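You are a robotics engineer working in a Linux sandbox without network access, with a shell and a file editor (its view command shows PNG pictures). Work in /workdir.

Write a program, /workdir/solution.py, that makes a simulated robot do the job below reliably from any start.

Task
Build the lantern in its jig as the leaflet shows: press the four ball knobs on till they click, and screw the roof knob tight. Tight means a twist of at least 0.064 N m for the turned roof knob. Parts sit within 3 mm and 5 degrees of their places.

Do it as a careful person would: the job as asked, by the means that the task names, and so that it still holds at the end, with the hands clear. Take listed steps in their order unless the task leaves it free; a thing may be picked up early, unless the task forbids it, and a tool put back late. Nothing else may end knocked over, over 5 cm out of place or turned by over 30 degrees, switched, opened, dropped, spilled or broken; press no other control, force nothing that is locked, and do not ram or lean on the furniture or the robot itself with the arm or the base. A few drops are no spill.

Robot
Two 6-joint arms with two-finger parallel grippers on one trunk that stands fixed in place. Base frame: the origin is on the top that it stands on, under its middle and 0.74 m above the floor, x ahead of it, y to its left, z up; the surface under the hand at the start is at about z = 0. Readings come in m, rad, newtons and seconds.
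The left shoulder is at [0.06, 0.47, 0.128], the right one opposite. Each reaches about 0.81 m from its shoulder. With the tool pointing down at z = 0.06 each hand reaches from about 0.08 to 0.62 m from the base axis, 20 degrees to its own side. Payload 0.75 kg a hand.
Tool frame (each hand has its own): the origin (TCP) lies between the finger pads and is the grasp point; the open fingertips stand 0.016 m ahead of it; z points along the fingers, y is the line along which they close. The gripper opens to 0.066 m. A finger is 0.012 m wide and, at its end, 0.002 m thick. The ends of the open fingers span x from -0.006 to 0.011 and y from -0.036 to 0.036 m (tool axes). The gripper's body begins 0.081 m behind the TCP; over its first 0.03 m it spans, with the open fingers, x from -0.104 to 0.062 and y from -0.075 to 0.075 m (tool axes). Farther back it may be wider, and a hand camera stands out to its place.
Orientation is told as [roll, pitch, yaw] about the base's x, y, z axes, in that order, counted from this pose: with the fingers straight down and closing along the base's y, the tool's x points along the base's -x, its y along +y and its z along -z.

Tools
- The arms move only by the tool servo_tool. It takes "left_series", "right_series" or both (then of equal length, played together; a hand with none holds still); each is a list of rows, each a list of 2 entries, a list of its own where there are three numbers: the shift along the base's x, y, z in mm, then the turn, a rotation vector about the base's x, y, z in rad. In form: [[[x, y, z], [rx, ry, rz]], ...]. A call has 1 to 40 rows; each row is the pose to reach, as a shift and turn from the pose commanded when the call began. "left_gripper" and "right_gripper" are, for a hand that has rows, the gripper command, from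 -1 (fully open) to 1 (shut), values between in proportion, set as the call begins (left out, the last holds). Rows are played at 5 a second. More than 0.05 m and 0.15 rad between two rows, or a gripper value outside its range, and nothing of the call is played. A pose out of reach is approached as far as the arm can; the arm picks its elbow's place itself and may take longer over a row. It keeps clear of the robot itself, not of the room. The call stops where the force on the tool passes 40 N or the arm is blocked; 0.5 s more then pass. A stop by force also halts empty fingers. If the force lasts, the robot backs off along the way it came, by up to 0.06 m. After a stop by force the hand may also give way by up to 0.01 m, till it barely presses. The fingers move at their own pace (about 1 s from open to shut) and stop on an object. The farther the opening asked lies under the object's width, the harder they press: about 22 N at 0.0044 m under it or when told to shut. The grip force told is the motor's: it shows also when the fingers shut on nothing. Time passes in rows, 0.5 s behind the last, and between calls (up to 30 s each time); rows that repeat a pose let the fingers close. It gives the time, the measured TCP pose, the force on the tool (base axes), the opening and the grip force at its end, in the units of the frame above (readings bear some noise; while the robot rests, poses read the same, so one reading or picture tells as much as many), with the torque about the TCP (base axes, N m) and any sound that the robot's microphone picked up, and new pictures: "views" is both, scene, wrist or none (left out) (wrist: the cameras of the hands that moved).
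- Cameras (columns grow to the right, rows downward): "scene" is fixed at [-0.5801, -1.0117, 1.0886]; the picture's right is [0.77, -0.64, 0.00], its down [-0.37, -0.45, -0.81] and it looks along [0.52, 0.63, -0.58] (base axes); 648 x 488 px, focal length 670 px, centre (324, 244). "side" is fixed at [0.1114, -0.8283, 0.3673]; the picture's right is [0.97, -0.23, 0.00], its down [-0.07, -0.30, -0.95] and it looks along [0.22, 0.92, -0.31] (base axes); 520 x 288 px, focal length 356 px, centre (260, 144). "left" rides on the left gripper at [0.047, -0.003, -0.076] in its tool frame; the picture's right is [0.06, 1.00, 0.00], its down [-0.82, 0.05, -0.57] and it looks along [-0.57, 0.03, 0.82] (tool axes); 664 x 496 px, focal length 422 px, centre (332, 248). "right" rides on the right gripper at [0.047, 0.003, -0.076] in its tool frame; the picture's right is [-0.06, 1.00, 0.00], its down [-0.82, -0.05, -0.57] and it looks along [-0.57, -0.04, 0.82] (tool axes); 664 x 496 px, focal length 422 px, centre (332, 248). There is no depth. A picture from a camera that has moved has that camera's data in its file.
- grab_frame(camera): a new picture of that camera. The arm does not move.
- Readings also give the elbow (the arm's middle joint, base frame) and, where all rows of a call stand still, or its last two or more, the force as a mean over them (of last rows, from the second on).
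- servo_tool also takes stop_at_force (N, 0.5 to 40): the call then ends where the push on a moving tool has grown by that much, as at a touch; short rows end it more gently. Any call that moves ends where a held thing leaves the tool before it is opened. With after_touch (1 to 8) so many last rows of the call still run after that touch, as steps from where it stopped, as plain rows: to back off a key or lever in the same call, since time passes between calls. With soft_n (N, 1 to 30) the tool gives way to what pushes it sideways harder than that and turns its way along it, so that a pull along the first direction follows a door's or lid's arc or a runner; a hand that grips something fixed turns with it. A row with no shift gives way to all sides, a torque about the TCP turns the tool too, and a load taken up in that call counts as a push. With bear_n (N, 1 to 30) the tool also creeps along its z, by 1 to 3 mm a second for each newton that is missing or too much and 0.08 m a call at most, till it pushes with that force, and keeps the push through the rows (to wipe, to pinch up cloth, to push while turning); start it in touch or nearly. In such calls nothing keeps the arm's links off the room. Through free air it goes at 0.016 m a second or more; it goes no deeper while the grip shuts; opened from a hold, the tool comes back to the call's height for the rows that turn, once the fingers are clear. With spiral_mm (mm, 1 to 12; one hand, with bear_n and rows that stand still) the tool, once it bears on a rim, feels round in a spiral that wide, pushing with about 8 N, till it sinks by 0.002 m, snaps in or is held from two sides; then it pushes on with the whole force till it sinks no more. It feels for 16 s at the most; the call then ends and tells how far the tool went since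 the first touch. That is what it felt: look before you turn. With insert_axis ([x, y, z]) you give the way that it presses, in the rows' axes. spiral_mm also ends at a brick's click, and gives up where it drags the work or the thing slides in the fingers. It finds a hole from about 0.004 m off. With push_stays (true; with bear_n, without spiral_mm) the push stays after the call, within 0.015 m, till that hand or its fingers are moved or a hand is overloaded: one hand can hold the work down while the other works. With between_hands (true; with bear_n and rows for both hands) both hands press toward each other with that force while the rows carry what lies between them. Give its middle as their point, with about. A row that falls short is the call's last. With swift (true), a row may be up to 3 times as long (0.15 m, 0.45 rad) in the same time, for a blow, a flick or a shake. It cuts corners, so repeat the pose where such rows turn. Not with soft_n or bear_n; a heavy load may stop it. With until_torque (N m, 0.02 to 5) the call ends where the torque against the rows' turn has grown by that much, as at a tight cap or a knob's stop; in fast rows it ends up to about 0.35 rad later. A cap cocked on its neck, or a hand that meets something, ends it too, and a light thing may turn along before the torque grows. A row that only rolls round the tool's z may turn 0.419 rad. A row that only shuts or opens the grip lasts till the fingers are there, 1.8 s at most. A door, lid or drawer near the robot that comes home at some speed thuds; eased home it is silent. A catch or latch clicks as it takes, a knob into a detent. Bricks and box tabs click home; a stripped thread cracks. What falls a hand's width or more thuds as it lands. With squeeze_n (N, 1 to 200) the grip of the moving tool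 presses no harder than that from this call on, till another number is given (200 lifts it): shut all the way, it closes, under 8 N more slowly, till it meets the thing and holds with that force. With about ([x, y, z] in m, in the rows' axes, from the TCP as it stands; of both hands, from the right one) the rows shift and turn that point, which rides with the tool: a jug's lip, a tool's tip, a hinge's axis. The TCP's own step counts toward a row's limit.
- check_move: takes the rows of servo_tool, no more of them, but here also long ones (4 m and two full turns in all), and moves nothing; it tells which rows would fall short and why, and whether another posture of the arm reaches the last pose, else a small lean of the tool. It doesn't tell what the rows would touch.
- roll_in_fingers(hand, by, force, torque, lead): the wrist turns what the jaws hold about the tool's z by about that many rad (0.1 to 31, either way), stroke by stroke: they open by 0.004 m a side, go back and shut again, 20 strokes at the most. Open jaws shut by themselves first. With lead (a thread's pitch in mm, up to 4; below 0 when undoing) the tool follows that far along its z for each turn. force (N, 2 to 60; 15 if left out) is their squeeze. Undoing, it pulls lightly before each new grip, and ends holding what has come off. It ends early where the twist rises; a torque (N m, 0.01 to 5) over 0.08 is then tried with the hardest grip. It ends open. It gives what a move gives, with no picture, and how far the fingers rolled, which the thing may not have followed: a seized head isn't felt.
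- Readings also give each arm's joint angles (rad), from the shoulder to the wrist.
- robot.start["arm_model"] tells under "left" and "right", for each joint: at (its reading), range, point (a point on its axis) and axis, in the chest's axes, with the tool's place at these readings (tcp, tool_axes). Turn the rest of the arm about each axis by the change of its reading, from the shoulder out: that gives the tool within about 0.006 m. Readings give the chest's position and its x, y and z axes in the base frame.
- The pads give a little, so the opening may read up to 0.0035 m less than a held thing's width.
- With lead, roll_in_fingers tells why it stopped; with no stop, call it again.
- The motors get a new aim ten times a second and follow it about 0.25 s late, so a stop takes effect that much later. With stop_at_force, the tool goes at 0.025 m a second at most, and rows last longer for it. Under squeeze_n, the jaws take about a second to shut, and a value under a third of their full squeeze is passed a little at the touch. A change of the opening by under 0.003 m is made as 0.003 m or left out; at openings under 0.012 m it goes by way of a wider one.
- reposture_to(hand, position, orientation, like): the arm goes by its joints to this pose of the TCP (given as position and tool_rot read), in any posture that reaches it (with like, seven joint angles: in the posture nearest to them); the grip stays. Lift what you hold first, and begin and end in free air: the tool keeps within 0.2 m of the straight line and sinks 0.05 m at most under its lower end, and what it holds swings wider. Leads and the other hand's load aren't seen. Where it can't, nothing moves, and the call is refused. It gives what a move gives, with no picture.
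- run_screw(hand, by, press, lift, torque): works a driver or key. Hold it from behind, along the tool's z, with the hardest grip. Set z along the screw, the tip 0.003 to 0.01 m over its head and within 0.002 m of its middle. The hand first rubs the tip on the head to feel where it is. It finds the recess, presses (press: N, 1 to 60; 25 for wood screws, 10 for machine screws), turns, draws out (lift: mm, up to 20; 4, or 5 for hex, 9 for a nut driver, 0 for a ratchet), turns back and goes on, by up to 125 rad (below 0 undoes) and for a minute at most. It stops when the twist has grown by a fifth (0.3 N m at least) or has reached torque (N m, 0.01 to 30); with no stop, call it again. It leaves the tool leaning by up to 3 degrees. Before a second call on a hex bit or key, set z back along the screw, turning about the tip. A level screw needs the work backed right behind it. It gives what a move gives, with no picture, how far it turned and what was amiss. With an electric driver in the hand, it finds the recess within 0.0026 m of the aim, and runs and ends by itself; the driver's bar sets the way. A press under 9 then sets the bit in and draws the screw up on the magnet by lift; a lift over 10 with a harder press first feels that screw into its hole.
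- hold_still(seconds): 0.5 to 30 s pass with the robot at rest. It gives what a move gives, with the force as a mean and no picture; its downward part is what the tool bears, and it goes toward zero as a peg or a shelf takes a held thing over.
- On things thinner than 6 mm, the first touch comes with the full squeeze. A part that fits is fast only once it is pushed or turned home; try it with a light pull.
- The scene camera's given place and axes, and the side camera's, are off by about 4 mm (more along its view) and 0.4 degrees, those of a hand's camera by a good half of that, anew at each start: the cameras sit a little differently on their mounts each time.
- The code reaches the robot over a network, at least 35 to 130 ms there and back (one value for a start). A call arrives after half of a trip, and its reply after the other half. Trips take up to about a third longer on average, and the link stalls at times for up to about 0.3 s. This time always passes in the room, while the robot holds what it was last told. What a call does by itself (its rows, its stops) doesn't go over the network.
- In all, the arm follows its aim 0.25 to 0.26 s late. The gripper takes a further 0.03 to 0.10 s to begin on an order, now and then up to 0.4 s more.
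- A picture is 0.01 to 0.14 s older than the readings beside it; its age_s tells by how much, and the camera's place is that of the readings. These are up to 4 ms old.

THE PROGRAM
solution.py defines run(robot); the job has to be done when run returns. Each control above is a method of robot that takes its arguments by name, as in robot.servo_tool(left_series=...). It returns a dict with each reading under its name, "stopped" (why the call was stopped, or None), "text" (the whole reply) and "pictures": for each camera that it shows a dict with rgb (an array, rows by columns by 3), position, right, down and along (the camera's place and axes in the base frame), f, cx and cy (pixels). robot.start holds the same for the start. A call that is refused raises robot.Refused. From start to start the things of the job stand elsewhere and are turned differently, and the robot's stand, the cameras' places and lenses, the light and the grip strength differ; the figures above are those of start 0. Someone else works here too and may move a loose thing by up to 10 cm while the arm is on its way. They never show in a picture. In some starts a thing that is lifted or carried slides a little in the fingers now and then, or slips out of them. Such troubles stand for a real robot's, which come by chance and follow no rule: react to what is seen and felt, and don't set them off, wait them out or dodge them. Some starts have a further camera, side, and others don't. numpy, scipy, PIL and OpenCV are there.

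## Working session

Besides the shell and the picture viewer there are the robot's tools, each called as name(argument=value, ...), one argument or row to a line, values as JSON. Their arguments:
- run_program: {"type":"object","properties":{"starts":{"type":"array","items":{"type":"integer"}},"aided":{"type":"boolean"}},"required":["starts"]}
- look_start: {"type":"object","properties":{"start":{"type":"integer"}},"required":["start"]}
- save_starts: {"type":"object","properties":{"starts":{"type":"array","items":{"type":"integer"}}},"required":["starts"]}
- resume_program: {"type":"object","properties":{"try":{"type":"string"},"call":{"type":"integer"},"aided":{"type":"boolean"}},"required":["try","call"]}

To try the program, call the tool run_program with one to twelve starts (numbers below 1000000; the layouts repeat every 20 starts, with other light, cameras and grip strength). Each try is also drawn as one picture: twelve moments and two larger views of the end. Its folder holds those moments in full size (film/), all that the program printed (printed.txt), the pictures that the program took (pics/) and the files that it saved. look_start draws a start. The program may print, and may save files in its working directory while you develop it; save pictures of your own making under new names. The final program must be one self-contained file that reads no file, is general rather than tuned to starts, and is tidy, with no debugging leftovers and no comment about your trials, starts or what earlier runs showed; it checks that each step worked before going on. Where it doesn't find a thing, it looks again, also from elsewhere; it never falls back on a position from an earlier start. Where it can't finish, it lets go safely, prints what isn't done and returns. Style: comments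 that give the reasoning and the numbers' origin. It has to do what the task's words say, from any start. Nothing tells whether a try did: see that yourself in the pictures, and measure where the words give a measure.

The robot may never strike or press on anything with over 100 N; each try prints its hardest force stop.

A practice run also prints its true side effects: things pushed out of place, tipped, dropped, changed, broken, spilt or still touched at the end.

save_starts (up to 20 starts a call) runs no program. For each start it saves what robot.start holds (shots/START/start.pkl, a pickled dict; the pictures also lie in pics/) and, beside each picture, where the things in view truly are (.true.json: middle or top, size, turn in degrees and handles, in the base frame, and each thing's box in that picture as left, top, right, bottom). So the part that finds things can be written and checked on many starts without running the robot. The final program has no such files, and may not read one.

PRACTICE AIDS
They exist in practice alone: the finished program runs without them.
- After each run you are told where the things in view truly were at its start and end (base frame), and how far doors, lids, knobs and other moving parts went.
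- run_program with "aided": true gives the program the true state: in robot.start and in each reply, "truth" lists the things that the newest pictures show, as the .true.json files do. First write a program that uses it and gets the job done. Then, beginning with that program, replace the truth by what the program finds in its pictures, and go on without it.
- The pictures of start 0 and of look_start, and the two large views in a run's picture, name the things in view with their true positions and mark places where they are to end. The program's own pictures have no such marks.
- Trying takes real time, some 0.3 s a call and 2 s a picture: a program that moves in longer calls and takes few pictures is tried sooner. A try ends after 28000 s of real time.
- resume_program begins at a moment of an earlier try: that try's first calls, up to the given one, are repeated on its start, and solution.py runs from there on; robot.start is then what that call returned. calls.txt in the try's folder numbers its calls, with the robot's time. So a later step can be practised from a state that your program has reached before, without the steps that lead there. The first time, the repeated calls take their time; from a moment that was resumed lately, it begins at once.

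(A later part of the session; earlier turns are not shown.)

View /workdir/runs/024_start219/film.png

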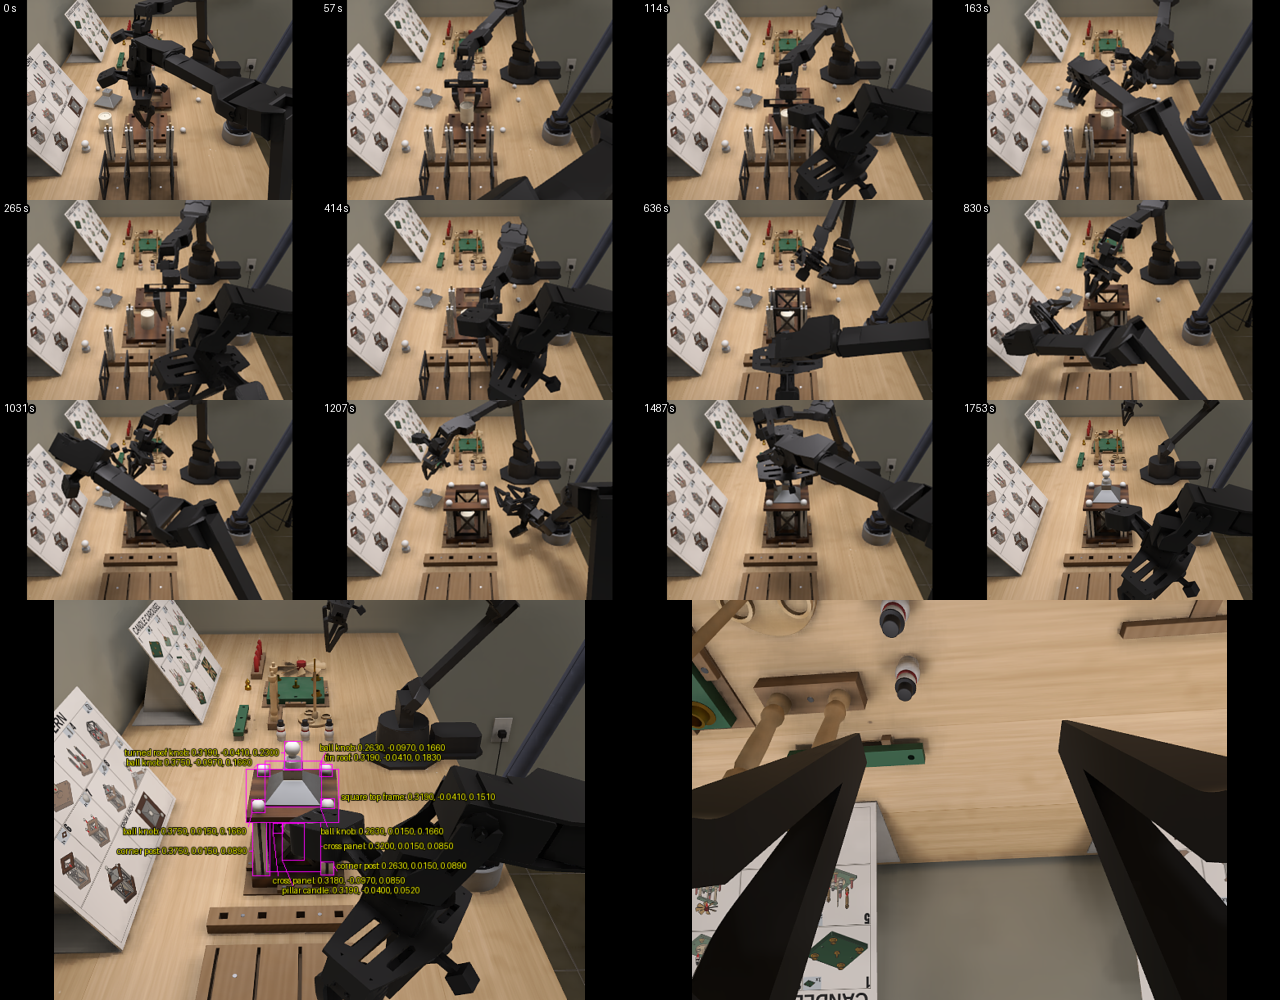

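```bash
cd /workdir && for s in 200 208 219; do echo "== $s"; cat runs/024_start$s/printed.txt | cut -c1-200 | head -30; tail -2 runs/024_start$s/calls.txt | cut -c1-200; done
```

```text
== 200
Setback with the panel: it is 3.6 mm and 1 degrees off its place.
The lantern is built, and its roof knob is tight.
831 1792.8 s servo_tool
832 1797.2 s servo_tool
== 208
Setback: the right arm stopped: stopped in row 11 (right hand): the held thing left the tool; the commanded pose is now the measured one.
The lantern is built, and its roof knob is tight.
790 1725.1 s servo_tool
791 1729.1 s servo_tool
== 219
Setback with the roof: the right arm stopped: stopped in row 5 (right hand): the held thing left the tool; the commanded pose is now the measured one.
The lantern is built, and its roof knob is tight.
807 1749.2 s servo_tool
808 1753.2 s servo_tool
```

```bash
cd /workdir && sed -n 140,640p solution.py
```

```text
    The methods that build it take mm."""

    def __init__(self, dark=False, spacing=5, hue=1.0):
        self.dark, self.spacing, self.hue = dark, spacing, hue
        self.edges = self.windows = np.zeros((0, 5, 3))
        self.planes, self.starts = np.zeros((0, 4)), []
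        self.corners, self.boxes = np.zeros((0, 3)), np.zeros((0, 2, 3))
        self.cylinders, self.spheres = [], []

    def line(self, a, b, one, other=None, dark=None):
        a, b, one = np.array([a, b, one], float) * MM
        count = max(2, round(norm(b - a) / MM / self.spacing))
        points = np.linspace(a, b, count + 2)[1:-1]
        self.edges = np.r_[self.edges, edge_points(
            points, b - a, one, one if other is None else other * MM, self.dark if dark is None else dark)]

    def ring(self, radius, z, at=(0, 0), dark=False):
        points = circle(radius, z, at, int(8 + radius)) * MM
        inward = np.r_[at, z] * MM - points
        self.edges = np.r_[self.edges, edge_points(points, np.cross(EZ, inward), inward, inward, dark)]

    def rim(self, corners, dark=True):
        """The outline of a hole."""
        for a, b in zip(corners, np.roll(corners, 1, 0)):
            self.line(a, b, 2 * corners.mean(0) - a - b, dark=dark)

    def walls(self, low, high, bottom=True, top=True):
        """The edges of a block between two rectangles."""
        for i in range(4):
            self.line(low[i - 1], high[i - 1], low[i] - low[i - 1], low[i - 2] - low[i - 1])
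            for here, there, wanted in (low, high, bottom), (high, low, top):
                if wanted:
                    self.line(here[i - 1], here[i], here[i - 2] - here[i - 1], there[i] - here[i])

    def solid(self, corners, grow=-0.25, box=True):
        """It is shrunk a little, so that it does not hide its own edges."""
        corners = np.asarray(corners) * MM
        planes = np.unique(ConvexHull(corners).equations.round(7) + 0.0, axis=0)
        self.starts.append(len(self.planes))
        self.planes = np.r_[self.planes, planes - [0, 0, 0, grow * MM]]
        self.corners = np.r_[self.corners, corners]
        self.centre = (self.corners.min(0) + self.corners.max(0)) / 2
        self.radius = norm(self.corners - self.centre).max()
        if box:
            self.box(corners / MM)

    def box(self, corners):
        low, high = corners.min(0) * MM, corners.max(0) * MM
        self.boxes = np.r_[self.boxes, [[(low + high) / 2, (high - low) / 2]]]

    def block(self, hx, hy, z0, z1, at=(0, 0), bottom=True, edges=True, box=True):
        low, high = rectangle(hx, hy, z0, at), rectangle(hx, hy, z1, at)
        self.solid(np.r_[low, high], box=box)
        if edges:
            self.walls(low, high, bottom)

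    def cylinder(self, radius, z0, z1):
        self.solid(np.r_[circle(radius, z0), circle(radius, z1)])
        self.cylinders.append(np.array([radius, z0, z1]) * MM)

    def sphere(self, radius, z, floor):
        slices = np.linspace(np.arcsin((floor - z) / radius), 1.3, 5)
        self.solid(np.vstack([circle(radius * np.cos(a), z + radius * np.sin(a)) for a in slices]))
        self.spheres.append(np.array([radius, z, floor]) * MM)

    def filling(self):
        """Spheres (x, y, z, radius) that stand for the thing while it is carried."""
        out = []
        for centre, half in self.boxes:
            radius = max(1.15 * half.min(), 4 * MM)
            reach = np.maximum(half - radius / 1.15, 0)
            spots = [np.linspace(-r, r, 1 + int(np.ceil(r / (9 * MM) - 0.05))) for r in reach]
            out += [np.r_[centre + spot, radius] for spot in itertools.product(*spots)]
        return np.array(out)

    def edges_from(self, eye):
        """The fixed edges, and the outlines of round parts as they appear from there."""
        out = [self.edges]
        if abs(eye[1]) > 0.3 * norm(eye - self.centre):     # at a grazing angle no light comes through
            out.append(self.windows)
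        for radius, z0, z1 in self.cylinders:
            if norm(eye[:2]) > 2 * radius:
                heights = np.linspace(z0, z1, int(6 + (z1 - z0) / (6 * MM)))[1:-1, None] * EZ
                for side in -1, 1:
                    outward = turn(side * np.arccos(radius / norm(eye[:2])) * EZ) @ unit(eye * (1, 1, 0))
                    inward = -radius * outward
                    out.append(edge_points(heights - inward, EZ, inward, inward, False))
        for radius, z, floor in self.spheres:
            ray = eye - z * EZ
            near = radius / norm(ray)
            across = np.linalg.svd(ray[None])[2][1:]
            inward = -radius * (circle(np.sqrt(max(1 - near**2, 0)), 0, count=36)[:, :2] @ across
                                + near * unit(ray))
            rows = edge_points(z * EZ - inward, np.cross(ray, inward), inward, inward, False)
            out.append(rows[rows[:, 0, 2] > floor])
        return np.concatenate(out)

    def hides(self, eye, points):
        rays = points - eye
        reach = np.clip(rays @ (self.centre - eye) / dot(rays, rays), 0, 1)
        hidden = norm(eye + reach[:, None] * rays - self.centre) < self.radius
        if hidden.any():
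            slope = rays[hidden] @ self.planes[:, :3].T + 1e-12
            crossing = -(self.planes @ np.r_[eye, 1]) / slope
            enter = np.maximum.reduceat(np.where(slope < 0, crossing, 0), self.starts, axis=1)
            leave = np.minimum.reduceat(np.where(slope > 0, crossing, 1), self.starts, axis=1)
            hidden[hidden] = (enter < leave).any(1)
        return hidden


# The kit's dimensions, measured by fitting these models to pictures from the hand cameras.
# Bevels make most edges appear about 0.15 mm inside the round figure.
PITCH = 56              # from the lantern's axis to each post, along x and along y
BASE_TOP = 26
POST_LENGTH = 120
FRAME_THICKNESS = 10
STUD_TOP = 69           # over the roof's underside
KNOB_HOME = 60.6        # likewise
THREAD = 1.0            # pitch
RACK_PLACES = (-93, -31, 31, 93)


def jig_shape():
    shape = Shape()
    shape.block(89, 89, 0, 4, bottom=False)
    for a, b in CORNERS:
        shape.block(*(6.5, 30)[::b], 4, 12.8, (a * 82.4, 0)[::b], bottom=False)
        shape.ring(3.25, 13.1, (a * 82.4, b * 18))
        shape.ring(3.25, 13.1, (a * 18, b * 82.4))
    return shape


def base_shape():
    """Origin on the bench under its middle."""
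    shape = Shape()
    shape.block(74.85, 74.85, 4, 25.2, edges=False)
    shape.walls(rectangle(74.85, 74.85, 4), rectangle(74.85, 74.85, 25.85), bottom=False)
    shape.ring(25.2, 25.85, dark=True)
    for corner in CORNERS:
        shape.rim(rectangle(6.45, 6.45, 25.15, corner * PITCH))
    return shape


def rack_shape(hx, hy, top):
    shape = Shape(spacing=6)
    shape.block(hx, hy, 0, top)
    for x in -62, 62:
        shape.ring(3.25, top + 0.3, (x, 0))
    return shape


def post_shape(tenon=6.0):
    """Origin at the shoulder over the tenon."""
    half, groove, core = 10.85, 2.67, 6.06
    shape = Shape(spacing=9)
    shape.box(np.array([(-half, -half, 0), (half, half, POST_LENGTH)]))
    shape.block(core, core, 0, POST_LENGTH, edges=False, box=False)
    up = POST_LENGTH * EZ
    for a, b in CORNERS:
        lip = (half - groove) / 2
        shape.block(lip, lip, 0, POST_LENGTH, (a * (half - lip), b * (half - lip)), edges=False, box=False)
        corner = np.array([a, b, 0]) * half
        shape.line(corner, corner + up, -2 * lip * a * EX, -2 * lip * b * EY)
        for out, side in (a * EX, b * EY), (b * EY, a * EX):
            mouth = half * out + groove * side
            shape.line(mouth, mouth + up, -2 * groove * side, dark=True)
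            shape.line(mouth + up, mouth + up - (half - core) * out, -2 * groove * side, dark=True)
            for end, back in (0 * up, up), (up, -up):
                for start in mouth, corner:
                    shape.line(start + end, (mouth + corner) / 2 + end, -2 * lip * out, back)
    shape.cylinder(4, POST_LENGTH, POST_LENGTH + 19)
    shape.ring(3.9, POST_LENGTH + 19.2)
    shape.spacing = 3
    shape.block(tenon, tenon, -13.5, 0, edges=False)
    shape.walls(rectangle(tenon, tenon, -13.7), rectangle(tenon, tenon, 0), top=False)
    return shape


def panel_shape(half=49.15, high=118.0, stile=12.2, rail=11.3, brace=3.25, slant=52.5, thick=1.9):
    """A frame with two crossed braces. Origin in the middle of the lower edge; it lies in its xz plane."""
    shape = Shape(dark=True, spacing=6)
    low, top = rectangle(half, thick, 0), rectangle(half, thick, high)
    shape.box(np.r_[low, top])
    middle, inner, slope = high / 2 * EZ, np.array([half - stile, 0, high / 2 - rail]), np.tan(slant * DEG)
    rise = brace * np.hypot(1, slope)
    for a, b in CORNERS:
        mirror = np.array([a, 1, b])
        # Half of a side window and half of a top window, each as its sides and the way into the bar.
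        side, upper = inner[0] * EX + (inner[0] * slope - rise) * EZ, (inner[2] - rise) / slope * EX + inner[2] * EZ
        across = 2 * brace * unit(EZ - slope * EX)
        for start, end, inward in ((rise / slope * EX, side, across), (inner[0] * EX, side, stile * EX),
                                   (rise * EZ, upper, -across), (inner[2] * EZ, upper, rail * EZ)):
            for face in thick * EY, -thick * EY:
                shape.line(middle + start * mirror + face, middle + end * mirror + face, inward * mirror, -2 * face)
    shape.windows, shape.edges, shape.spacing = shape.edges, shape.windows, 4
    shape.walls(low, top)
    for a in -1, 1:
        shape.block(stile / 2, thick, 0, high, (a * (half - stile / 2), 0), edges=False, box=False)
        shape.block(half, thick, *(high / 2 + a * np.array([inner[2], high / 2])), edges=False, box=False)
        shape.solid([middle + (i * inner[0], j * thick, a * i * inner[0] * slope + k * rise)
                     for i, j, k in itertools.product((-1, 1), repeat=3)], box=False)
    return shape


def frame_shape():
    shape = Shape()
    shape.walls(rectangle(74.8, 74.8, 0.1), rectangle(74.8, 74.8, 9.9))
    shape.rim(rectangle(40.1, 40.1, 9.9), dark=False)
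    for a, b in CORNERS:
        shape.block(*(17.3, 74.8)[::b], 0, 10, (a * 57.5, 0)[::b], edges=False)
        shape.ring(4.65, 9.9, (a * PITCH, b * PITCH), dark=True)
    return shape


def ball_shape(r=10.93, z=9.4, hue=2.5):
    shape = Shape(hue=hue)
    shape.sphere(r, z, 0)
    return shape


def candle_shape():
    shape = Shape(hue=1.5)
    shape.cylinder(24, 0, 65)
    shape.ring(24, 0.5)
    shape.ring(23.7, 65)
    return shape


def roof_shape(half=45.8, lip=8.3, eaves=11.5, neck=15.85, ridge=40.6, top=60.0, stud=2.8, plug=39.0):
    shape = Shape(spacing=4)
    shape.block(plug, plug, 0, lip, edges=False, box=False)
    under, low, high = rectangle(half, half, lip), rectangle(half, half, eaves), rectangle(neck, neck, ridge)
    shape.solid(np.r_[under, low, high], box=False)
    shape.walls(low, high, bottom=False, top=False)
    shape.walls(under, low, top=False)
    shape.rim(low, dark=False)
    shape.rim(high, dark=False)
    for share in np.arange(3) / 3:
        shape.box(np.r_[low + share * (high - low), low + (share + 1 / 3) * (high - low)])
    shape.block(neck, neck, ridge, top, bottom=False)
    shape.cylinder(stud, top, 69)
    return shape


def knob_shape(collar=14.0, high=11.8, r=12.42, z=30.95, hue=2.2):
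    shape = Shape(hue=hue)
    shape.cylinder(collar, 0, high)
    shape.ring(collar, 0.3)
    shape.ring(collar, high)
    shape.solid(np.r_[circle(collar, high), circle(6, high + 5)], box=False)
    shape.solid(np.r_[circle(6, high), circle(6, z)], box=False)
    shape.sphere(r, z, z - 9)
    return shape


def leaflet_shape(half=210.0, back=148.0, high=266.0):
    """A board that leans back on a prop; origin in the middle of its foot."""
    shape = Shape(spacing=12)
    face = np.array([(0, -half, 2), (0, half, 2), (back, half, high), (back, -half, high)])
    shape.rim(face, dark=False)
    shape.solid(np.r_[face, face * (1, 1, 0)], box=False)
    for share in np.arange(10) / 10:
        shape.box(np.array([(share * back, -half, 0), (back + 40, half, (share + 0.1) * high)]))
    return shape


# One finger in the tool frame, with its gripping face at y = 0: sections at the tip, the widest
# place and the root, as (x from, x to, y from, y to, z).
FINGER = np.array([(-1.8, 8.05, 0, 2.1, 16), (-23.7, 22, 6.1, 27.6, -45), (-17, 17, 6.1, 28, -70)])


def finger_shape(side):
    """With the three edges that stand against the background in the hand's own camera."""
    shape = Shape(dark=True, spacing=1.5)
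    mirror = np.array([1, side, 1])
    shape.solid([np.array([s[i], s[j], s[4]]) * mirror for s in FINGER for i in (0, 1) for j in (2, 3)],
                grow=1.2)
    for a, b, inward in (((-1.8, 0, 16), (8.05, 0, 16), EY), ((-1.8, 0, 16), (-18.35, 4.58, -30), EY),
                         ((8.05, 2.1, 16), (13.4, 12.96, -10), -EX)):
        shape.line(a * mirror, b * mirror, 3 * inward * mirror)
    return shape


# ---------------------------------------------------------------- what is where

class Belief:
    """Everything that is only roughly known, as one Gaussian: the arms' errors, the cameras'
    mounts and the pose of every thing. Each picture updates all of it together, so whatever two
    cameras both see ties their arms to each other."""

    def __init__(self):
        self.x, self.P = np.zeros(0), np.zeros((0, 0))

    def add(self, sigma):
        slot = slice(len(self.x), len(self.x) + len(sigma))
        self.x, self.P = np.pad(self.x, (0, len(sigma))), np.pad(self.P, (0, len(sigma)))
        self.fade(slot, 0, sigma)
        return slot

    def fade(self, slot, keep, sigma):
        self.x[slot] *= keep
        self.P[slot] *= keep
        self.P[:, slot] *= keep
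        self.P[slot, slot] += np.diag(np.square(sigma))


class Body:
    """A thing or a camera. It stands in the room or rides on an arm, and its error is a small
    shift and turn of the frame `pivot`."""

    def __init__(self, belief, name, shape, T, sigma, arm=None):
        self.belief, self.name, self.shape = belief, name, shape
        self.slot = belief.add(sigma)
        self.put(T, sigma, arm)

    def put(self, T, sigma, arm=None, pivot=None):
        """Poses are in the tool frame if an arm is given."""
        self.arm = arm
        self.pivot = T if pivot is None else pivot
        self.rest = inverse(self.pivot) @ T
        self.belief.fade(self.slot, 0, sigma)

    def lay(self, T, sigma):
        """Puts it in the room, with doubts about its middle and along the room's axes."""
        self.put(T, sigma, pivot=pose(apply(T, self.shape.centre)))

    def loosen(self, sigma):
        self.belief.fade(self.slot, 1, sigma)

    @property
    def local(self):
        error = self.belief.x[self.slot]
        return self.pivot @ pose(error[:3], turn(error[3:])) @ self.rest

    @property
    def T(self):
        return self.arm.T @ self.local if self.arm else self.local

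    @property
    def middle(self):
        return apply(self.T, self.shape.centre)

    @property
    def doubt(self):
        sigma = np.sqrt(np.abs(self.belief.P.diagonal()[self.slot]))
        return max(sigma[:3].max(), sigma[3:].max() * self.shape.radius)

    def motion(self):
        """How each unknown moves the body: the shift of the room's origin, and the turn."""
        out = self.arm.motion() if self.arm else np.zeros((6, len(self.belief.x)))
        frame = self.T @ inverse(self.rest)
        axes = frame[:3, :3]
        out[:, self.slot] = np.block([[axes, np.cross(frame[:3, 3], axes.T).T], [0 * axes, axes]])
        return out


def camera_pose(picture):
    u, _, v = np.linalg.svd(np.c_[picture["right"], picture["down"], picture["along"]])
    return pose(picture["position"], u @ v)


class View:
    """One picture. T is its camera's pose as last estimated."""

    def __init__(self, picture, camera):
        self.camera, self.T, self.rgb, self.f = camera, camera.T, picture["rgb"], picture["f"]
        self.centre = np.array([picture["cx"] - 0.5, picture["cy"]])
        self.smooth = cv2.GaussianBlur(self.rgb.astype(np.float32), (0, 0), 0.7)
        self.grain = np.median(norm(np.diff(self.smooth[::8], axis=1)))

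    def project(self, points):
        local = (points - self.T[:3, 3]) @ self.T[:3, :3]
        return self.centre + self.f * local[..., :2] / np.maximum(local[..., 2:], 1e-4)

    def rays(self, pixels):
        flat = (np.asarray(pixels) - self.centre) / self.f
        return flat @ self.T[:3, :2].T + self.T[:3, 2]

    def inside(self, pixels, border=4):
        return ((pixels > border) & (pixels < np.array(self.rgb.shape[1::-1]) - 1 - border)).all(-1)

    def slopes(self, points, pixels):
        """Pixels gained along the picture's two axes for each metre that a point moves."""
        right, down, along = self.T[:3, :3].T
        flat = (pixels - self.centre) / self.f
        scale = self.f / np.maximum((points - self.T[:3, 3]) @ along, 1e-4)
        return (np.array([right, down]) - flat[:, :, None] * along) * scale[:, None, None]

    def colours(self, pixels):
        grid = pixels.astype(np.float32)
        return cv2.remap(self.smooth, grid, None, cv2.INTER_CUBIC, borderMode=cv2.BORDER_REPLICATE)

    def tones(self):
        """Each pixel against the bench's wood: how much paler (log of blue over red), and how bright.
        Being relative, both are free of the camera's colour cast and exposure."""
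        red, green, blue = np.moveaxis(cv2.GaussianBlur(self.smooth, (0, 0), 0.8) + 3, 2, 0)
        pale = np.log(blue / red)
        wood = (pale < -0.33) & (abs(green / red - 0.79) < 0.12) & (green > 40)
        if wood.sum() < 500:
            wood[:] = True
        wood &= green >= np.median(green[wood])
        return pale - np.median(pale[wood]), green / np.median(green[wood])

    def tones_at(self, pixels):
        columns, rows = np.moveaxis(np.clip(pixels.round(), 0, np.array(self.rgb.shape[1::-1]) - 1), -1, 0)
        return [tone[rows.astype(int), columns.astype(int)] for tone in self.tones]

    def on_level(self, pixels, z):
        rays = self.rays(pixels)
        return self.T[:3, 3] + rays * (z - self.T[2, 3]) / np.minimum(rays[..., 2:], -1e-3)

    def crossings(self, pixels, normals, dark, reach, hue):
        """The strongest edges that cross each pixel's normal within reach: their distances along
        it, and strengths from 0 to 1. An edge that runs another way, or is dark on the wrong
        side, does not count."""
        steps = np.arange(-reach - 1, reach + 1.1, 0.5)
        line = pixels[:, None] + steps[:, None] * normals[:, None]
        along = (normals[:, ::-1] * (1.5, -1.5))[:, None]
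        mix = np.eye(3, dtype=np.float32) * hue + (1 / hue - hue) / 3
        before, on, after = (self.colours(line + k * along) @ mix for k in (-1, 0, 1))
        mean = (before + on + after) / 3
        change = mean[:, 2:] - mean[:, :-2]
        size = norm(change) * (change.sum(-1) * dark[:, None] <= 0)
        a, b, c = size[:, :-2], size[:, 1:-1], size[:, 2:]
        clean = np.maximum(b - 0.4 * norm(after - before)[:, 2:-2] - self.grain, 0)
        strength = ((b > a) & (b >= c)) * clean**2 / (clean**2 + (3.5 + self.grain)**2)
        places = steps[2:-2] + np.clip(0.25 * (a - c) / np.minimum(a - 2 * b + c, -1e-6), -0.5, 0.5)
        best = np.argsort(-strength, axis=1)[:, :min(5, 1 + reach // 3)]
        return np.take_along_axis(places, best, 1), np.take_along_axis(strength, best, 1)


class Outline:
    """The points on one body's edges that one picture should show."""

    def __init__(self, view, body, hidden):
        self.view, self.body = view, body
        view.T, T = view.camera.T, body.T
        edges = body.shape.edges_from(apply(inverse(T), view.T[:3, 3]))
        points = apply(T, edges[:, 0])
        pixels = view.project(points)
        along, one, other = np.einsum("nij,nkj->kni", view.slopes(points, pixels), edges[:, 1:4] @ T[:3, :3].T)
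        normals = unit(along[:, ::-1] * (1, -1))
        one, other = dot(one, normals), dot(other, normals)
        # Where both faces lie on one side, the edge is part of the silhouette. An edge between two
        # visible faces shows only if both are a few pixels wide.
        outer = one * other >= 0
        wide = np.where(outer, np.maximum(abs(one), abs(other)) > 1.2, np.minimum(abs(one), abs(other)) > 2.5)
        keep = view.inside(pixels) & wide & (norm(along) * norm(points - view.T[:3, 3]) > 0.2 * view.f)
        if keep.any():
            keep[keep] = ~hidden(view.T[:3, 3], points[keep], view.camera.arm, body)
        self.points, self.normals = edges[keep, 0], normals[keep]
        self.dark = (edges[:, 4, 0] * outer * np.sign(one + other))[keep]

    def __len__(self):
        return len(self.points)

    def predict(self):
        """Sets where the points should lie, and how far each goes along its normal when the body
        moves against the camera (`lever`), which the unknowns do by `motion`."""
        self.view.T = self.view.camera.T
        points = apply(self.body.T, self.points)
        self.pixels = self.view.project(points)
        slope = np.einsum("nij,ni->nj", self.view.slopes(points, self.pixels), self.normals)
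        self.lever = np.c_[slope, np.cross(points, slope)]
        self.motion = self.body.motion() - self.view.camera.motion()

    def scan(self, reach):
        self.places, self.strengths = self.view.crossings(self.pixels, self.normals, self.dark, reach,
                                                          self.body.shape.hue)

    def choose(self, expected=0.0):
        merit = self.strengths * np.exp(-0.125 * (self.places.T - expected).T**2)
        best = np.arange(len(self)), merit.argmax(1)
        self.found = self.pixels + self.places[best][:, None] * self.normals
        self.trust = self.strengths[best] * (abs(self.places[best] - expected) < 3.5)

    @property
    def due(self):
        """How many of the points should show: a dark thing has no edge against the dark room."""
        if not self.body.shape.dark:
            return len(self)
        sides = self.view.colours(self.pixels + np.multiply.outer((-2.5, 2.5), self.normals))
        return np.sum((sides.max((0, 2)) > 55) | (self.trust > 0.2))

    @property
    def misses(self):
        return dot(self.found - self.pixels, self.normals)

    @property
    def hits(self):
        return np.sum(np.minimum(2 * self.trust, 1) * np.exp(-0.5 * (self.misses / 0.8)**2))


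def agreement(outlines):
    """The share of the expected edge points at which the pictures do show an edge."""
    return sum(o.hits for o in outlines) / max(sum(o.due for o in outlines), 10)


def best_shift(modes, places, strengths, random):
```

```bash
cd /workdir && sed -n 640,1130p solution.py
```

```text
def best_shift(modes, places, strengths, random):
    """How far each edge point has moved, as the mixture of `modes` that puts most of them on
    edges. Parallel edges make many false optima, so it is refined from many random mixtures,
    while the tolerance narrows and the worse ones drop out."""
    some = slice(None, None, 1 + len(modes) // 350)
    M, places, strengths = (a[some].astype(np.float32) for a in (modes, places, strengths))
    size = np.percentile(norm(M), 80)
    mixes = 1.3 * random.standard_normal((int(np.clip(12 * size**2, 20, 1200)), M.shape[1]))
    mixes[0] = 0
    for tolerance in np.r_[np.geomspace(np.clip(size / 3, 1.5, 7), 0.8, 9), 0.8].astype(np.float32):
        moved = mixes.astype(np.float32) @ M.T
        gaps = places.T[:, None] - moved
        merit = strengths.T[:, None] / (1 + (gaps / tolerance)**2 / 3)**3
        weight = merit.max(0)
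        order = np.argsort(dot(mixes, mixes) - 3 * weight.sum(1))[:np.clip(len(mixes) * 2 // 3, 6, 120)]
        merit, gaps, weight = merit[:, order], gaps[:, order], weight[order] / tolerance**2
        aim = moved[order] + (merit**2 * gaps).sum(0) / ((merit**2).sum(0) + 1e-20)
        normal = (M.T * weight[:, None]) @ M + 0.5 * np.eye(M.shape[1])
        mixes = np.linalg.solve(normal, ((weight * aim) @ M)[..., None])[..., 0]
    return modes @ mixes[0]


class Fit:
    """One update of the belief from pictures that were taken together."""
    PIXEL_ERROR = 0.7       # about three times the scatter, because neighbouring points err alike

    def __init__(self, belief, hidden):
        self.belief, self.hidden = belief, hidden
        self.x, self.P = belief.x.copy(), belief.P.copy()
        self.outlines = []
        self.random = np.random.default_rng(0)

    def seek(self, body, doubts, least=0.5, leaps=()):
        """Finds a body that may have moved by any of these spreads, or, failing that, by one of the
        leaps as well. A wider search finds more edges by chance, so it has to explain the pictures
        clearly better. The body must not be part of the fit yet."""
        belief, scores, states = self.belief, [], []
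        start = belief.x, belief.P, self.P, self.outlines
        for doubt, leap in [(doubt, 0) for doubt in doubts] + [(doubts[-1], leap) for leap in leaps]:
            x, extra = start[0].copy(), np.zeros_like(self.P)
            x[body.slot] += leap
            extra[body.slot, body.slot] = np.diag(doubt**2)
            belief.x, belief.P, self.P, self.outlines = x, start[1] + extra, start[2] + extra, start[3][:]
            outlines = self.add([(view, body) for view in self.views], least)
            scores.append(agreement(outlines))
            states.append((belief.x, belief.P, self.P, self.outlines))
            if max(scores) > (0.88 if len(scores) < len(doubts) else 0.7):
                break
        best = np.argmax([score - 0.06 * k + (score >= least) for k, score in enumerate(scores)])
        belief.x, belief.P, self.P, self.outlines = states[best] if scores[best] >= least else start
        for outline in self.outlines:
            outline.predict()
        return scores[best] >= least

    def trace(self, pairs):
        outlines = [o for o in (Outline(view, body, self.hidden) for view, body in pairs) if len(o) > 3]
        for outline in outlines:
            outline.predict()
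        return outlines

    def solve(self, outlines, tolerance, fresh=()):
        """One Gauss-Newton step of the Kalman update; points that miss by much count little."""
        belief = self.belief
        information, pull = np.zeros_like(self.P), np.zeros_like(self.x)
        for o in outlines:
            weight = o.trust / self.PIXEL_ERROR**2 / (1 if o in fresh else 1 + (o.misses / tolerance)**2)**2
            information += o.motion.T @ (o.lever.T * weight @ o.lever) @ o.motion
            pull += o.motion.T @ (o.lever.T @ (weight * o.misses))
        P = np.linalg.solve(np.eye(len(pull)) + self.P @ information, self.P)
        belief.x, belief.P = self.x + P @ (pull + information @ (belief.x - self.x)), (P + P.T) / 2
        for outline in outlines:
            outline.predict()

    def add(self, pairs, least):
        """Finds these bodies in these views, as far away as the belief allows. Keeps the result
        if its agreement is at least `least`. Returns the outlines either way."""
        before = self.belief.x, self.belief.P
        new = self.trace(pairs)
        if sum(map(len, new)) < 10:
            return []
        # The ways in which the unknowns can move the points, each as large as it is likely.
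        motion = np.vstack([o.motion for o in new])
        variances, axes = np.linalg.eigh(motion @ self.belief.P @ motion.T)
        roots = np.split(axes * np.sqrt(np.maximum(variances, 0)), len(new))
        modes = np.vstack([o.lever @ root for o, root in zip(new, roots)])
        modes = modes @ np.linalg.eigh(modes.T @ modes)[1][:, -8:]
        reach = int(np.clip(3 + 3 * np.percentile(norm(modes), 80), 4, 70))
        for outline in new:
            outline.scan(reach)
        shift = best_shift(modes, np.vstack([o.places for o in new]),
                           np.vstack([o.strengths for o in new]), self.random)
        for outline, expected in zip(new, np.split(shift, np.cumsum([len(o) for o in new]))):
            outline.choose(expected)
        self.solve(self.outlines + new, 1.0, fresh=new)
        if abs(shift).max() > 3:
            new = self.trace(pairs)
        for tolerance in (3.0, 1.5, 1.0) if reach > 8 else (1.2,):
            for outline in new:
                outline.scan(3)
                outline.choose()
            self.solve(self.outlines + new, tolerance)
        if agreement(new) >= least:
            self.outlines += [o for o in new if agreement([o]) > 0.6 * least]
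            self.solve(self.outlines, 0.8)
        else:
            self.belief.x, self.belief.P = before
            for outline in self.outlines:
                outline.predict()
        for view, _ in pairs:
            view.T = view.camera.T
        return new


# ---------------------------------------------------------------- arm kinematics

DOWN = np.diag([-1.0, 1, -1])                       # tool axes at roll = pitch = yaw = 0
FLANGE = pose(rotation=np.c_[-EZ, EY, EX])          # tool axes in those of the last link


class Chain:
    """Waist, shoulder, elbow and a roll-pitch-roll wrist; each link runs along its own x."""

    def __init__(self, model, chest):
        joints = [0, 1, 3, 4, 5, 6]                 # the third of the seven readings never moves
        points = np.array(model["point"])[joints] + chest
        tool = pose(np.add(model["tcp"], chest), np.transpose(model["tool_axes"]))
        self.shoulder = points[1]
        self.lengths = norm(np.diff([points[1], points[2], points[4], tool[:3, 3]], axis=0))
        q = self.joints(tool)
        signs = np.sign(dot(self.axes(q)[1], np.array(model["axis"])[joints]))
        ends = np.array(model["range"])[joints].T - np.array(model["at"])[joints]
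        self.low, self.high = np.sort(q + signs * ends, axis=0)
        # Keep off the stops, and off the singular postures: straight elbow, straight wrist.
        self.low = np.maximum(self.low + 8 * DEG, [-9, -9, 20 * DEG, -9, 16 * DEG, -9])
        self.high = self.high - 8 * DEG

    def links(self, q):
        """Frames at the shoulder, elbow, wrist and tool, for one posture or an array of them."""
        q = np.moveaxis(q, -1, 0)
        upper, fore, hand = (pose(EX * length) for length in self.lengths)
        shoulder = pose(self.shoulder) @ spin(2, q[0]) @ spin(1, q[1])
        elbow = shoulder @ upper @ spin(1, q[2])
        wrist = elbow @ fore @ spin(0, q[3]) @ spin(1, q[4])
        return shoulder, elbow, wrist, wrist @ hand @ spin(0, q[5]) @ FLANGE

    def tool(self, q):
        return self.links(q)[3]

    def joints(self, T):
        """The elbow-up posture for one tool pose or an array of them."""
        upper, fore, hand = self.lengths
        w = T[..., :3, 3] - hand * T[..., :3, 2] - self.shoulder
        waist = np.arctan2(w[..., 1], w[..., 0])
        elbow = np.arccos(np.clip((dot(w, w) - upper**2 - fore**2) / (2 * upper * fore), -1, 1))
        shoulder = (-np.arctan2(w[..., 2], norm(w[..., :2]))
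                    - np.arctan2(fore * np.sin(elbow), upper + fore * np.cos(elbow)))
        R = spin(1, -shoulder - elbow) @ spin(2, -waist) @ T @ FLANGE.T
        return np.stack([waist, shoulder, elbow, np.arctan2(R[..., 1, 0], -R[..., 2, 0]),
                         np.arccos(np.clip(R[..., 0, 0], -1, 1)),
                         np.arctan2(R[..., 0, 1], R[..., 0, 2])], -1)

    def allows(self, q):
        return ((q > self.low) & (q < self.high)).all(-1) & (self.outreach(q) > 0.1)

    def outreach(self, q):
        """How far the wrist is from the waist's axis, where the waist's angle is undefined."""
        return self.lengths[0] * np.cos(q[..., 1]) + self.lengths[1] * np.cos(q[..., 1] + q[..., 2])

    def axes(self, q):
        """A point on each joint's axis, and its direction."""
        shoulder, elbow, wrist, _ = (T[:3].T for T in self.links(q))
        return (np.array([shoulder[3], shoulder[3], elbow[3], wrist[3], wrist[3], wrist[3]]),
                np.array([EZ, shoulder[1], elbow[1], elbow[0], wrist[1], wrist[0]]))

    def jacobian(self, q, point):
        """Shift of a point that rides on the hand, and the hand's turn, for each joint."""
        points, axes = self.axes(q)
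        return np.c_[np.cross(axes, point - points), axes].T

    def weight(self, q):
        """Torque of the arm's own weight on each joint, with masses usual for an arm of this size."""
        shoulder, elbow, wrist, tool = self.links(q)
        masses = [(2, 0.80, apply(shoulder, 0.21 * EX)), (3, 0.73, apply(elbow, 0.18 * EX)),
                  (5, 0.37, apply(wrist, 0.06 * EX)), (6, 0.60, apply(tool, [-0.024, 0, -0.09]))]
        return sum(-9.81 * mass * self.jacobian(q, at)[2] * (np.arange(6) < carriers)
                   for carriers, mass, at in masses)


# ---------------------------------------------------------------- one arm

OPEN = 66 * MM
# Joint stiffness (N m/rad) and the half width of the band (rad) in which friction holds a joint
# against its motor, from stepping each joint to and fro.
STIFFNESS = np.array([43, 265, 227, 78, 37, 10.4])
BAND = np.array([4.5, 10, 7.5, 4.5, 4.5, 4.5]) * 1e-3
LEAD = BAND * (0.7, 1.05, 0.8, 0.65, 0.7, 0.75)
# What the calibration leaves unexplained in a new posture: six joint angles and a shift.
SLACK = np.r_[np.array([0.05, 0.05, 0.05, 0.12, 0.15, 0.12]) * DEG, np.full(3, 0.2 * MM)]


def finger_spheres():
    out, z = [], FINGER[0, 4] - 1
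    while z > FINGER[-1, 4] + 8:
        x0, x1, y0, y1 = (np.interp(-z, -FINGER[:, 4], FINGER[:, k]) for k in range(4))
        radius = (y1 - y0) / 2
        out += [(x, y0 + radius, z, radius) for x in np.linspace(x0 + 0.8 * radius, x1 - 0.8 * radius, 3)]
        z -= max(1.2 * radius, 3)
    return np.array(out) * MM


# Spheres (x, y, z, radius) that fill a finger, and the rest of the hand: the fingers' rail, the
# camera, the motor, the housing opposite the camera, and the wrist.
FINGER_SPHERES = finger_spheres()
HAND_SPHERES = MM * np.array(
    [(x, y, -85, 16) for x in (-9, 9) for y in np.linspace(-63, 63, 8)]
    + [(49, 0, -79, 14), (32, 0, -87, 12), (-14, 0, -113, 29), (-52, 0, -115, 20)]
    + [(x, y, z, 22) for x, z in ((-97, -108), (-76, -117)) for y in (-8, 8)]
    + [(0, 0, z, 38) for z in (-140, -170, -200)])


def moved(T, spheres):
    """Spheres carried by one pose or by an array of poses."""
    centres = spheres[:, :3] @ np.swapaxes(T[..., :3, :3], -1, -2) + T[..., None, :3, 3]
    return np.concatenate([centres, np.broadcast_to(spheres[:, 3:], centres.shape[:-1] + (1,))], -1)


def both_fingers(width):
    one = FINGER_SPHERES + (0, width / 2, 0, 0)
    return np.r_[one, one * (1, -1, 1, 1)]


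class Arm:
    """Keeps three things apart: what the arm is told, what its motors read, and where it is."""

    def __init__(self, name, start, belief):
        self.name, self.belief = name, belief
        self.chain = Chain(start["arm_model"][name], start["chest position"])
        self.reading = self.reading_in(start)
        self.held = None
        self.claim = []                 # postures it is about to take, which the other arm leaves free
        # Between motor and hand: each joint's zero, its bending under weight, and the foot's place.
        self.errors = belief.add(np.r_[np.array([0.6, 0.6, 0.8, 1.5, 2, 2]) * DEG,
                                       np.array([0, 0.05, 0.08, 0.4, 0.4, 0.5]) * DEG, np.full(3, 5 * MM)])
        self.slack = belief.add(SLACK)
        self.posture = self.posture_seen = self.chain.joints(self.reading)
        self.weight = self.chain.weight(self.posture)
        self.cache = None, None, None
        mount = inverse(self.reading) @ camera_pose(start["pictures"][name])
        self.camera = Body(belief, name, None, mount, spread(2.5, 0.25), self)
        self.fingers = [Body(belief, "finger", finger_shape(side), pose(), spread(0, 0), self) for side in (1, -1)]
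        # Between command and motor: the commanded pose is never told, so it is tracked from the
        # rows. Its error (tool axes) and each joint's sag per N m are learnt from every move.
        self.sag, self.trim = -0.55 / STIFFNESS, np.zeros(6)
        self.command = self.chain.tool(self.posture + self.sag * self.weight)
        self.lag_doubt = np.diag(np.r_[spread(2, 0.4), 0.2 / STIFFNESS]**2)
        self.read(start)

    def reading_in(self, reply):
        angles = Rotation.from_euler("xyz", reply[self.name + "_tool_rot"])
        return pose(reply[self.name + "_position"], angles.as_matrix() @ DOWN)

    def read(self, reply):
        self.reading = self.reading_in(reply)
        self.posture = self.chain.joints(self.reading)
        self.weight = self.weight_at(self.posture)
        self.width = reply[self.name + "_grip_width"]
        for finger, side in zip(self.fingers, (1, -1)):
            finger.pivot = pose(side * EY * self.width / 2)

    def load_at(self, q):
        if self.held is None:
            return np.zeros(6)
        middle = apply(self.chain.tool(q) @ self.held.local, self.held.shape.centre)
        return -9.81 * self.held.mass * self.chain.jacobian(q, middle)[2]

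    def weight_at(self, q):
        return self.chain.weight(q) + self.load_at(q)

    def bend(self, weight):
        errors = self.belief.x[self.errors]
        return errors[:6] + errors[6:12] * weight + self.belief.x[self.slack][:6]

    @property
    def foot(self):
        return pose(self.belief.x[self.errors][12:] + self.belief.x[self.slack][6:])

    @property
    def q(self):
        """The true joint angles."""
        return self.posture + self.bend(self.weight)

    @property
    def T(self):
        """The true tool pose."""
        q, foot = self.q, self.foot
        key = q.tobytes() + foot.tobytes()
        if key != self.cache[0]:
            self.cache = key, foot @ self.chain.tool(q), self.chain.jacobian(q, -foot[:3, 3])
        return self.cache[1]

    def tool(self, q):
        return self.foot @ self.chain.tool(q)

    def joints(self, T):
        return self.chain.joints(inverse(self.foot) @ T)

    def motion(self):
        self.T
        joints, out = self.cache[2], np.zeros((6, len(self.belief.x)))
        out[:, self.errors] = np.c_[joints, joints * self.weight, np.eye(6, 3)]
        out[:, self.slack] = np.c_[joints, np.eye(6, 3)]
        return out

    def forget_slack(self):
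        """The unexplained error is new after a long move and nearly the same after a short one."""
        keep = 0.99 * np.exp(-(norm(self.posture - self.posture_seen) / 0.4)**2)
        self.belief.fade(self.slack, keep, SLACK * np.sqrt(1 - keep**2))
        self.posture_seen = self.posture

    def spheres(self, q):
        """Hand, forearm and upper arm, without the fingers."""
        shoulder, elbow, _, tool = (self.foot @ T for T in self.chain.links(q))
        link = np.array([(x, 0, 0, 0.038) for x in np.linspace(0, 0.26, 7)])
        return np.concatenate([moved(tool, HAND_SPHERES), moved(elbow, link), moved(shoulder, link[3:])], -2)

    def carried(self):
        """Spheres for the fingers and what they hold, in the tool frame."""
        fingers = both_fingers(self.width)
        if self.held is None:
            return fingers
        # It may slide down by a centimetre on the way.
        slid = inverse(self.T) @ offset(z=-8) @ self.held.T
        return np.r_[fingers, moved(slid, self.held.shape.filling)]

    def rest_for(self, q):
        """The joint command that leaves friction unloaded when the true angles are q."""
        own, load = self.chain.weight(q), self.load_at(q)
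        return q - self.bend(own + load) + self.sag * own - load / STIFFNESS + self.trim

    def learn_lag(self, short):
        """After a free move that fell short by these joint angles."""
        axes = np.kron(np.eye(2), self.reading[:3, :3])
        own = self.chain.weight(self.posture)
        H = np.c_[-np.linalg.solve(self.chain.jacobian(self.posture, self.reading[:3, 3]), axes), np.diag(own)]
        gain = self.lag_doubt @ H.T @ np.linalg.inv(H @ self.lag_doubt @ H.T + np.diag((0.7 * BAND)**2))
        step = gain @ (short + self.trim)
        self.trim = 0.5 * (short + self.trim - H @ step)
        self.lag_doubt -= gain @ H @ self.lag_doubt
        self.lag_doubt[:6, :6] += np.diag(spread(0.1, 0.02)**2)
        self.command = self.command @ pose(step[:3], turn(step[3:6]))
        self.sag += step[6:]

    def lose_command(self):
        """A call that was stopped leaves the command somewhere near the hand."""
        self.command = self.chain.tool(self.rest_for(self.q))
        self.lag_doubt[:6, :6] += np.diag(spread(8, 1.5)**2)


# ---------------------------------------------------------------- the bench

class Part(Body):
    def __init__(self, belief, name, shape, mass, T=None, sigma=spread(0, 0)):
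        super().__init__(belief, name, shape, pose() if T is None else T, sigma)
        self.mass = mass
        self.found = T is not None
        self.firm = self.found          # in a rack or built in, so nobody pushes it about
        self.joint = None               # name of the joint that it has entered
        self.source = None              # where it was picked up

    @property
    def built(self):
        return self.joint is not None

    @property
    def done(self):
        return self.built and self.firm

    @property
    def loose(self):
        return self.found and not (self.firm or self.built or self.arm) and self.name in PATCHES


def block_body(belief, name, position, *blocks):
    shape = Shape()
    for block in blocks:
        shape.block(*block, edges=False)
    return Body(belief, name, shape, pose(position), spread(0, 0))


class Clutter:
    """Whatever stands on the bench without a model, as columns. Each starts out at full height
    and is cut off where a picture shows bare bench through it."""
    STEP, RISE, LEVELS = 6 * MM, 20 * MM, 10

    def __init__(self):
        self.cells = grid(np.arange(0, 0.7, self.STEP), np.arange(-0.7, 0.6, self.STEP), self.RISE / 2)
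        self.levels = np.full(self.cells.shape[:2], self.LEVELS)
        self.looks = np.zeros_like(self.levels)         # pictures that showed the column's foot
        self.distances = None

    def carve(self, view, hidden):
        pale, bright = view.tones
        # The bench's grain changes the brightness by under 7 % from pixel to pixel; edges do more.
        edges = cv2.morphologyEx(np.log(bright), cv2.MORPH_GRADIENT, np.ones((3, 3)))
        bare = (abs(pale) < 0.2) & (bright > 0.3) & (edges < 0.07)
        room = cv2.distanceTransform(bare.astype(np.uint8), cv2.DIST_L2, 3) / view.f
        for level in range(self.LEVELS):
            standing = self.levels > level
            standing[standing] = view.inside(view.project(self.cells[standing] + level * self.RISE * EZ))
            points = self.cells[standing] + level * self.RISE * EZ
            columns, rows = view.project(points).round().astype(int).T
            clear = room[rows, columns] * norm(points - view.T[:3, 3]) > 0.8 * self.STEP
            self.levels[standing] = np.where(clear, level, self.levels[standing])
            if level == 0:
                standing[standing] = ~clear
                self.looks[standing] += ~hidden(view.T[:3, 3], points[~clear], view.camera.arm)
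        # Thin lines are the joints between the bench's planks.
        self.levels *= cv2.morphologyEx(np.uint8(self.levels > 0), cv2.MORPH_OPEN, np.ones((3, 3)))
        self.distances = None

    def clear(self, bodies):
        """Takes out what these bodies account for, with the ground between them."""
        corners = np.vstack([apply(body.T, body.shape.corners) for body in bodies])
        hull = cv2.convexHull(((corners - self.cells[0, 0])[:, 1::-1] / self.STEP).round().astype(np.int32))
        ground = cv2.fillConvexPoly(np.zeros(self.levels.shape, np.uint8), hull, 1)
        self.levels[cv2.polylines(ground, [hull], True, 1, 5) > 0] = 0
        self.distances = None

    def gap(self, spheres):
        """The narrowest gap of each set of spheres."""
        points = spheres[..., :3].reshape(-1, 3)
        if self.distances is None:
            self.distances = self.STEP * np.array([cv2.distanceTransform(np.uint8(self.levels <= level), cv2.DIST_L2, 5)
                                                   for level in range(self.LEVELS)])
        exact = (points - self.cells[0, 0])[:, :2] / self.STEP
        index = np.clip(exact.round(), 0, np.array(self.levels.shape) - 1).astype(int)
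        across = self.distances[:, index[:, 0], index[:, 1]] + norm(exact - index) * self.STEP
        above = np.maximum(points[:, 2] - self.RISE * np.arange(1.5, self.LEVELS + 1)[:, None], 0)
        distance = np.sqrt((np.minimum(across, 1)**2 + above**2).min(0))
        return (distance.reshape(spheres.shape[:-1]) - spheres[..., 3]).min(-1)


class World:
    def __init__(self, start):
        self.start = start
        belief = self.belief = Belief()
        self.arms = [Arm(name, start, belief) for name in ("left", "right")]
        self.cameras = {arm.name: arm.camera for arm in self.arms}
        for name, picture in start["pictures"].items():
            if name not in self.cameras:
                self.cameras[name] = Body(belief, name, None, camera_pose(picture), spread((4, 4, 7), 0.4))

        # The jig, both racks and the frame's rest are screwed to the bench as one station. It is
        # first laid out about the origin; find_station() moves it, and pictures refine each piece.
        level, racked = spread((0.7, 0.7, 0.1), (0, 0, 0.2)), spread((0.7, 0.7, 0.2), 0.3)
        self.jig = Body(belief, "jig", jig_shape(), pose(), spread(0, 0))
        self.base = Part(belief, "base", base_shape(), 0.3, pose(), level)
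        self.base.joint = "jig"
        self.racks = [Body(belief, "post rack", rack_shape(118, 20, 19.5), offset(20, 155), level),
                      Body(belief, "panel rack", rack_shape(112, 58, 21.5), offset(20, 275), level)]
        post, panel, ball = post_shape(), panel_shape(), ball_shape()
        # Masses in kg, from the volume and the usual density of wood, wax and tin.
        self.posts = [Part(belief, "post", post, 0.03, offset(20 + x, 155, 20), racked) for x in RACK_PLACES]
        self.panels = [Part(belief, "panel", panel, 0.02, offset(20 + x, 275, 5) @ spin(2, 90 * DEG), racked)
                       for x in RACK_PLACES]
        self.frame = Part(belief, "frame", frame_shape(), 0.1, offset(-20, -200, 12), racked)
        self.candle = Part(belief, "candle", candle_shape(), 0.08)
        self.balls = [Part(belief, "ball knob", ball, 0.004) for _ in range(4)]
        self.roof = Part(belief, "roof", roof_shape(), 0.06)
        self.knob = Part(belief, "roof knob", knob_shape(), 0.012)
        self.parts = [self.base, self.candle, *self.posts, *self.panels, self.frame, *self.balls, self.roof, self.knob]
        self.leaflet = Body(belief, "leaflet", leaflet_shape(), offset(255), spread((6, 8, 0), (0, 0, 1.5)))
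        # The trunk is a pole that leans back by 0.3 m for each metre of height.
        self.others = [block_body(belief, "trunk", (0, 0, 0), (46, 32, 0, 35), (32, 46, 0, 35), (30, 30, 35, 100),
                                  *[(30, 22, z, z + 80, (-0.3 * (z - 30), 0)) for z in range(100, 560, 80)])]
        self.others += [block_body(belief, "arm's foot", arm.chain.shoulder * (1, 1, 0), (102, 50, 0, 20),
                                   (50, 102, 0, 20), (78, 78, 0, 20), (62, 62, 20, 80), (48, 48, 80, 150))
                        for arm in self.arms]
        self.clutter = Clutter()
        for body in self.others:
            self.clutter.clear([body])

    @property
    def bodies(self):
        return [self.jig, *self.racks, self.leaflet, *self.others] + [p for p in self.parts if p.found]

    @property
    def landmarks(self):
        return [self.jig, *self.racks] + [p for p in self.parts if p.firm]

    def loosen_together(self, bodies, shift, angle):
```

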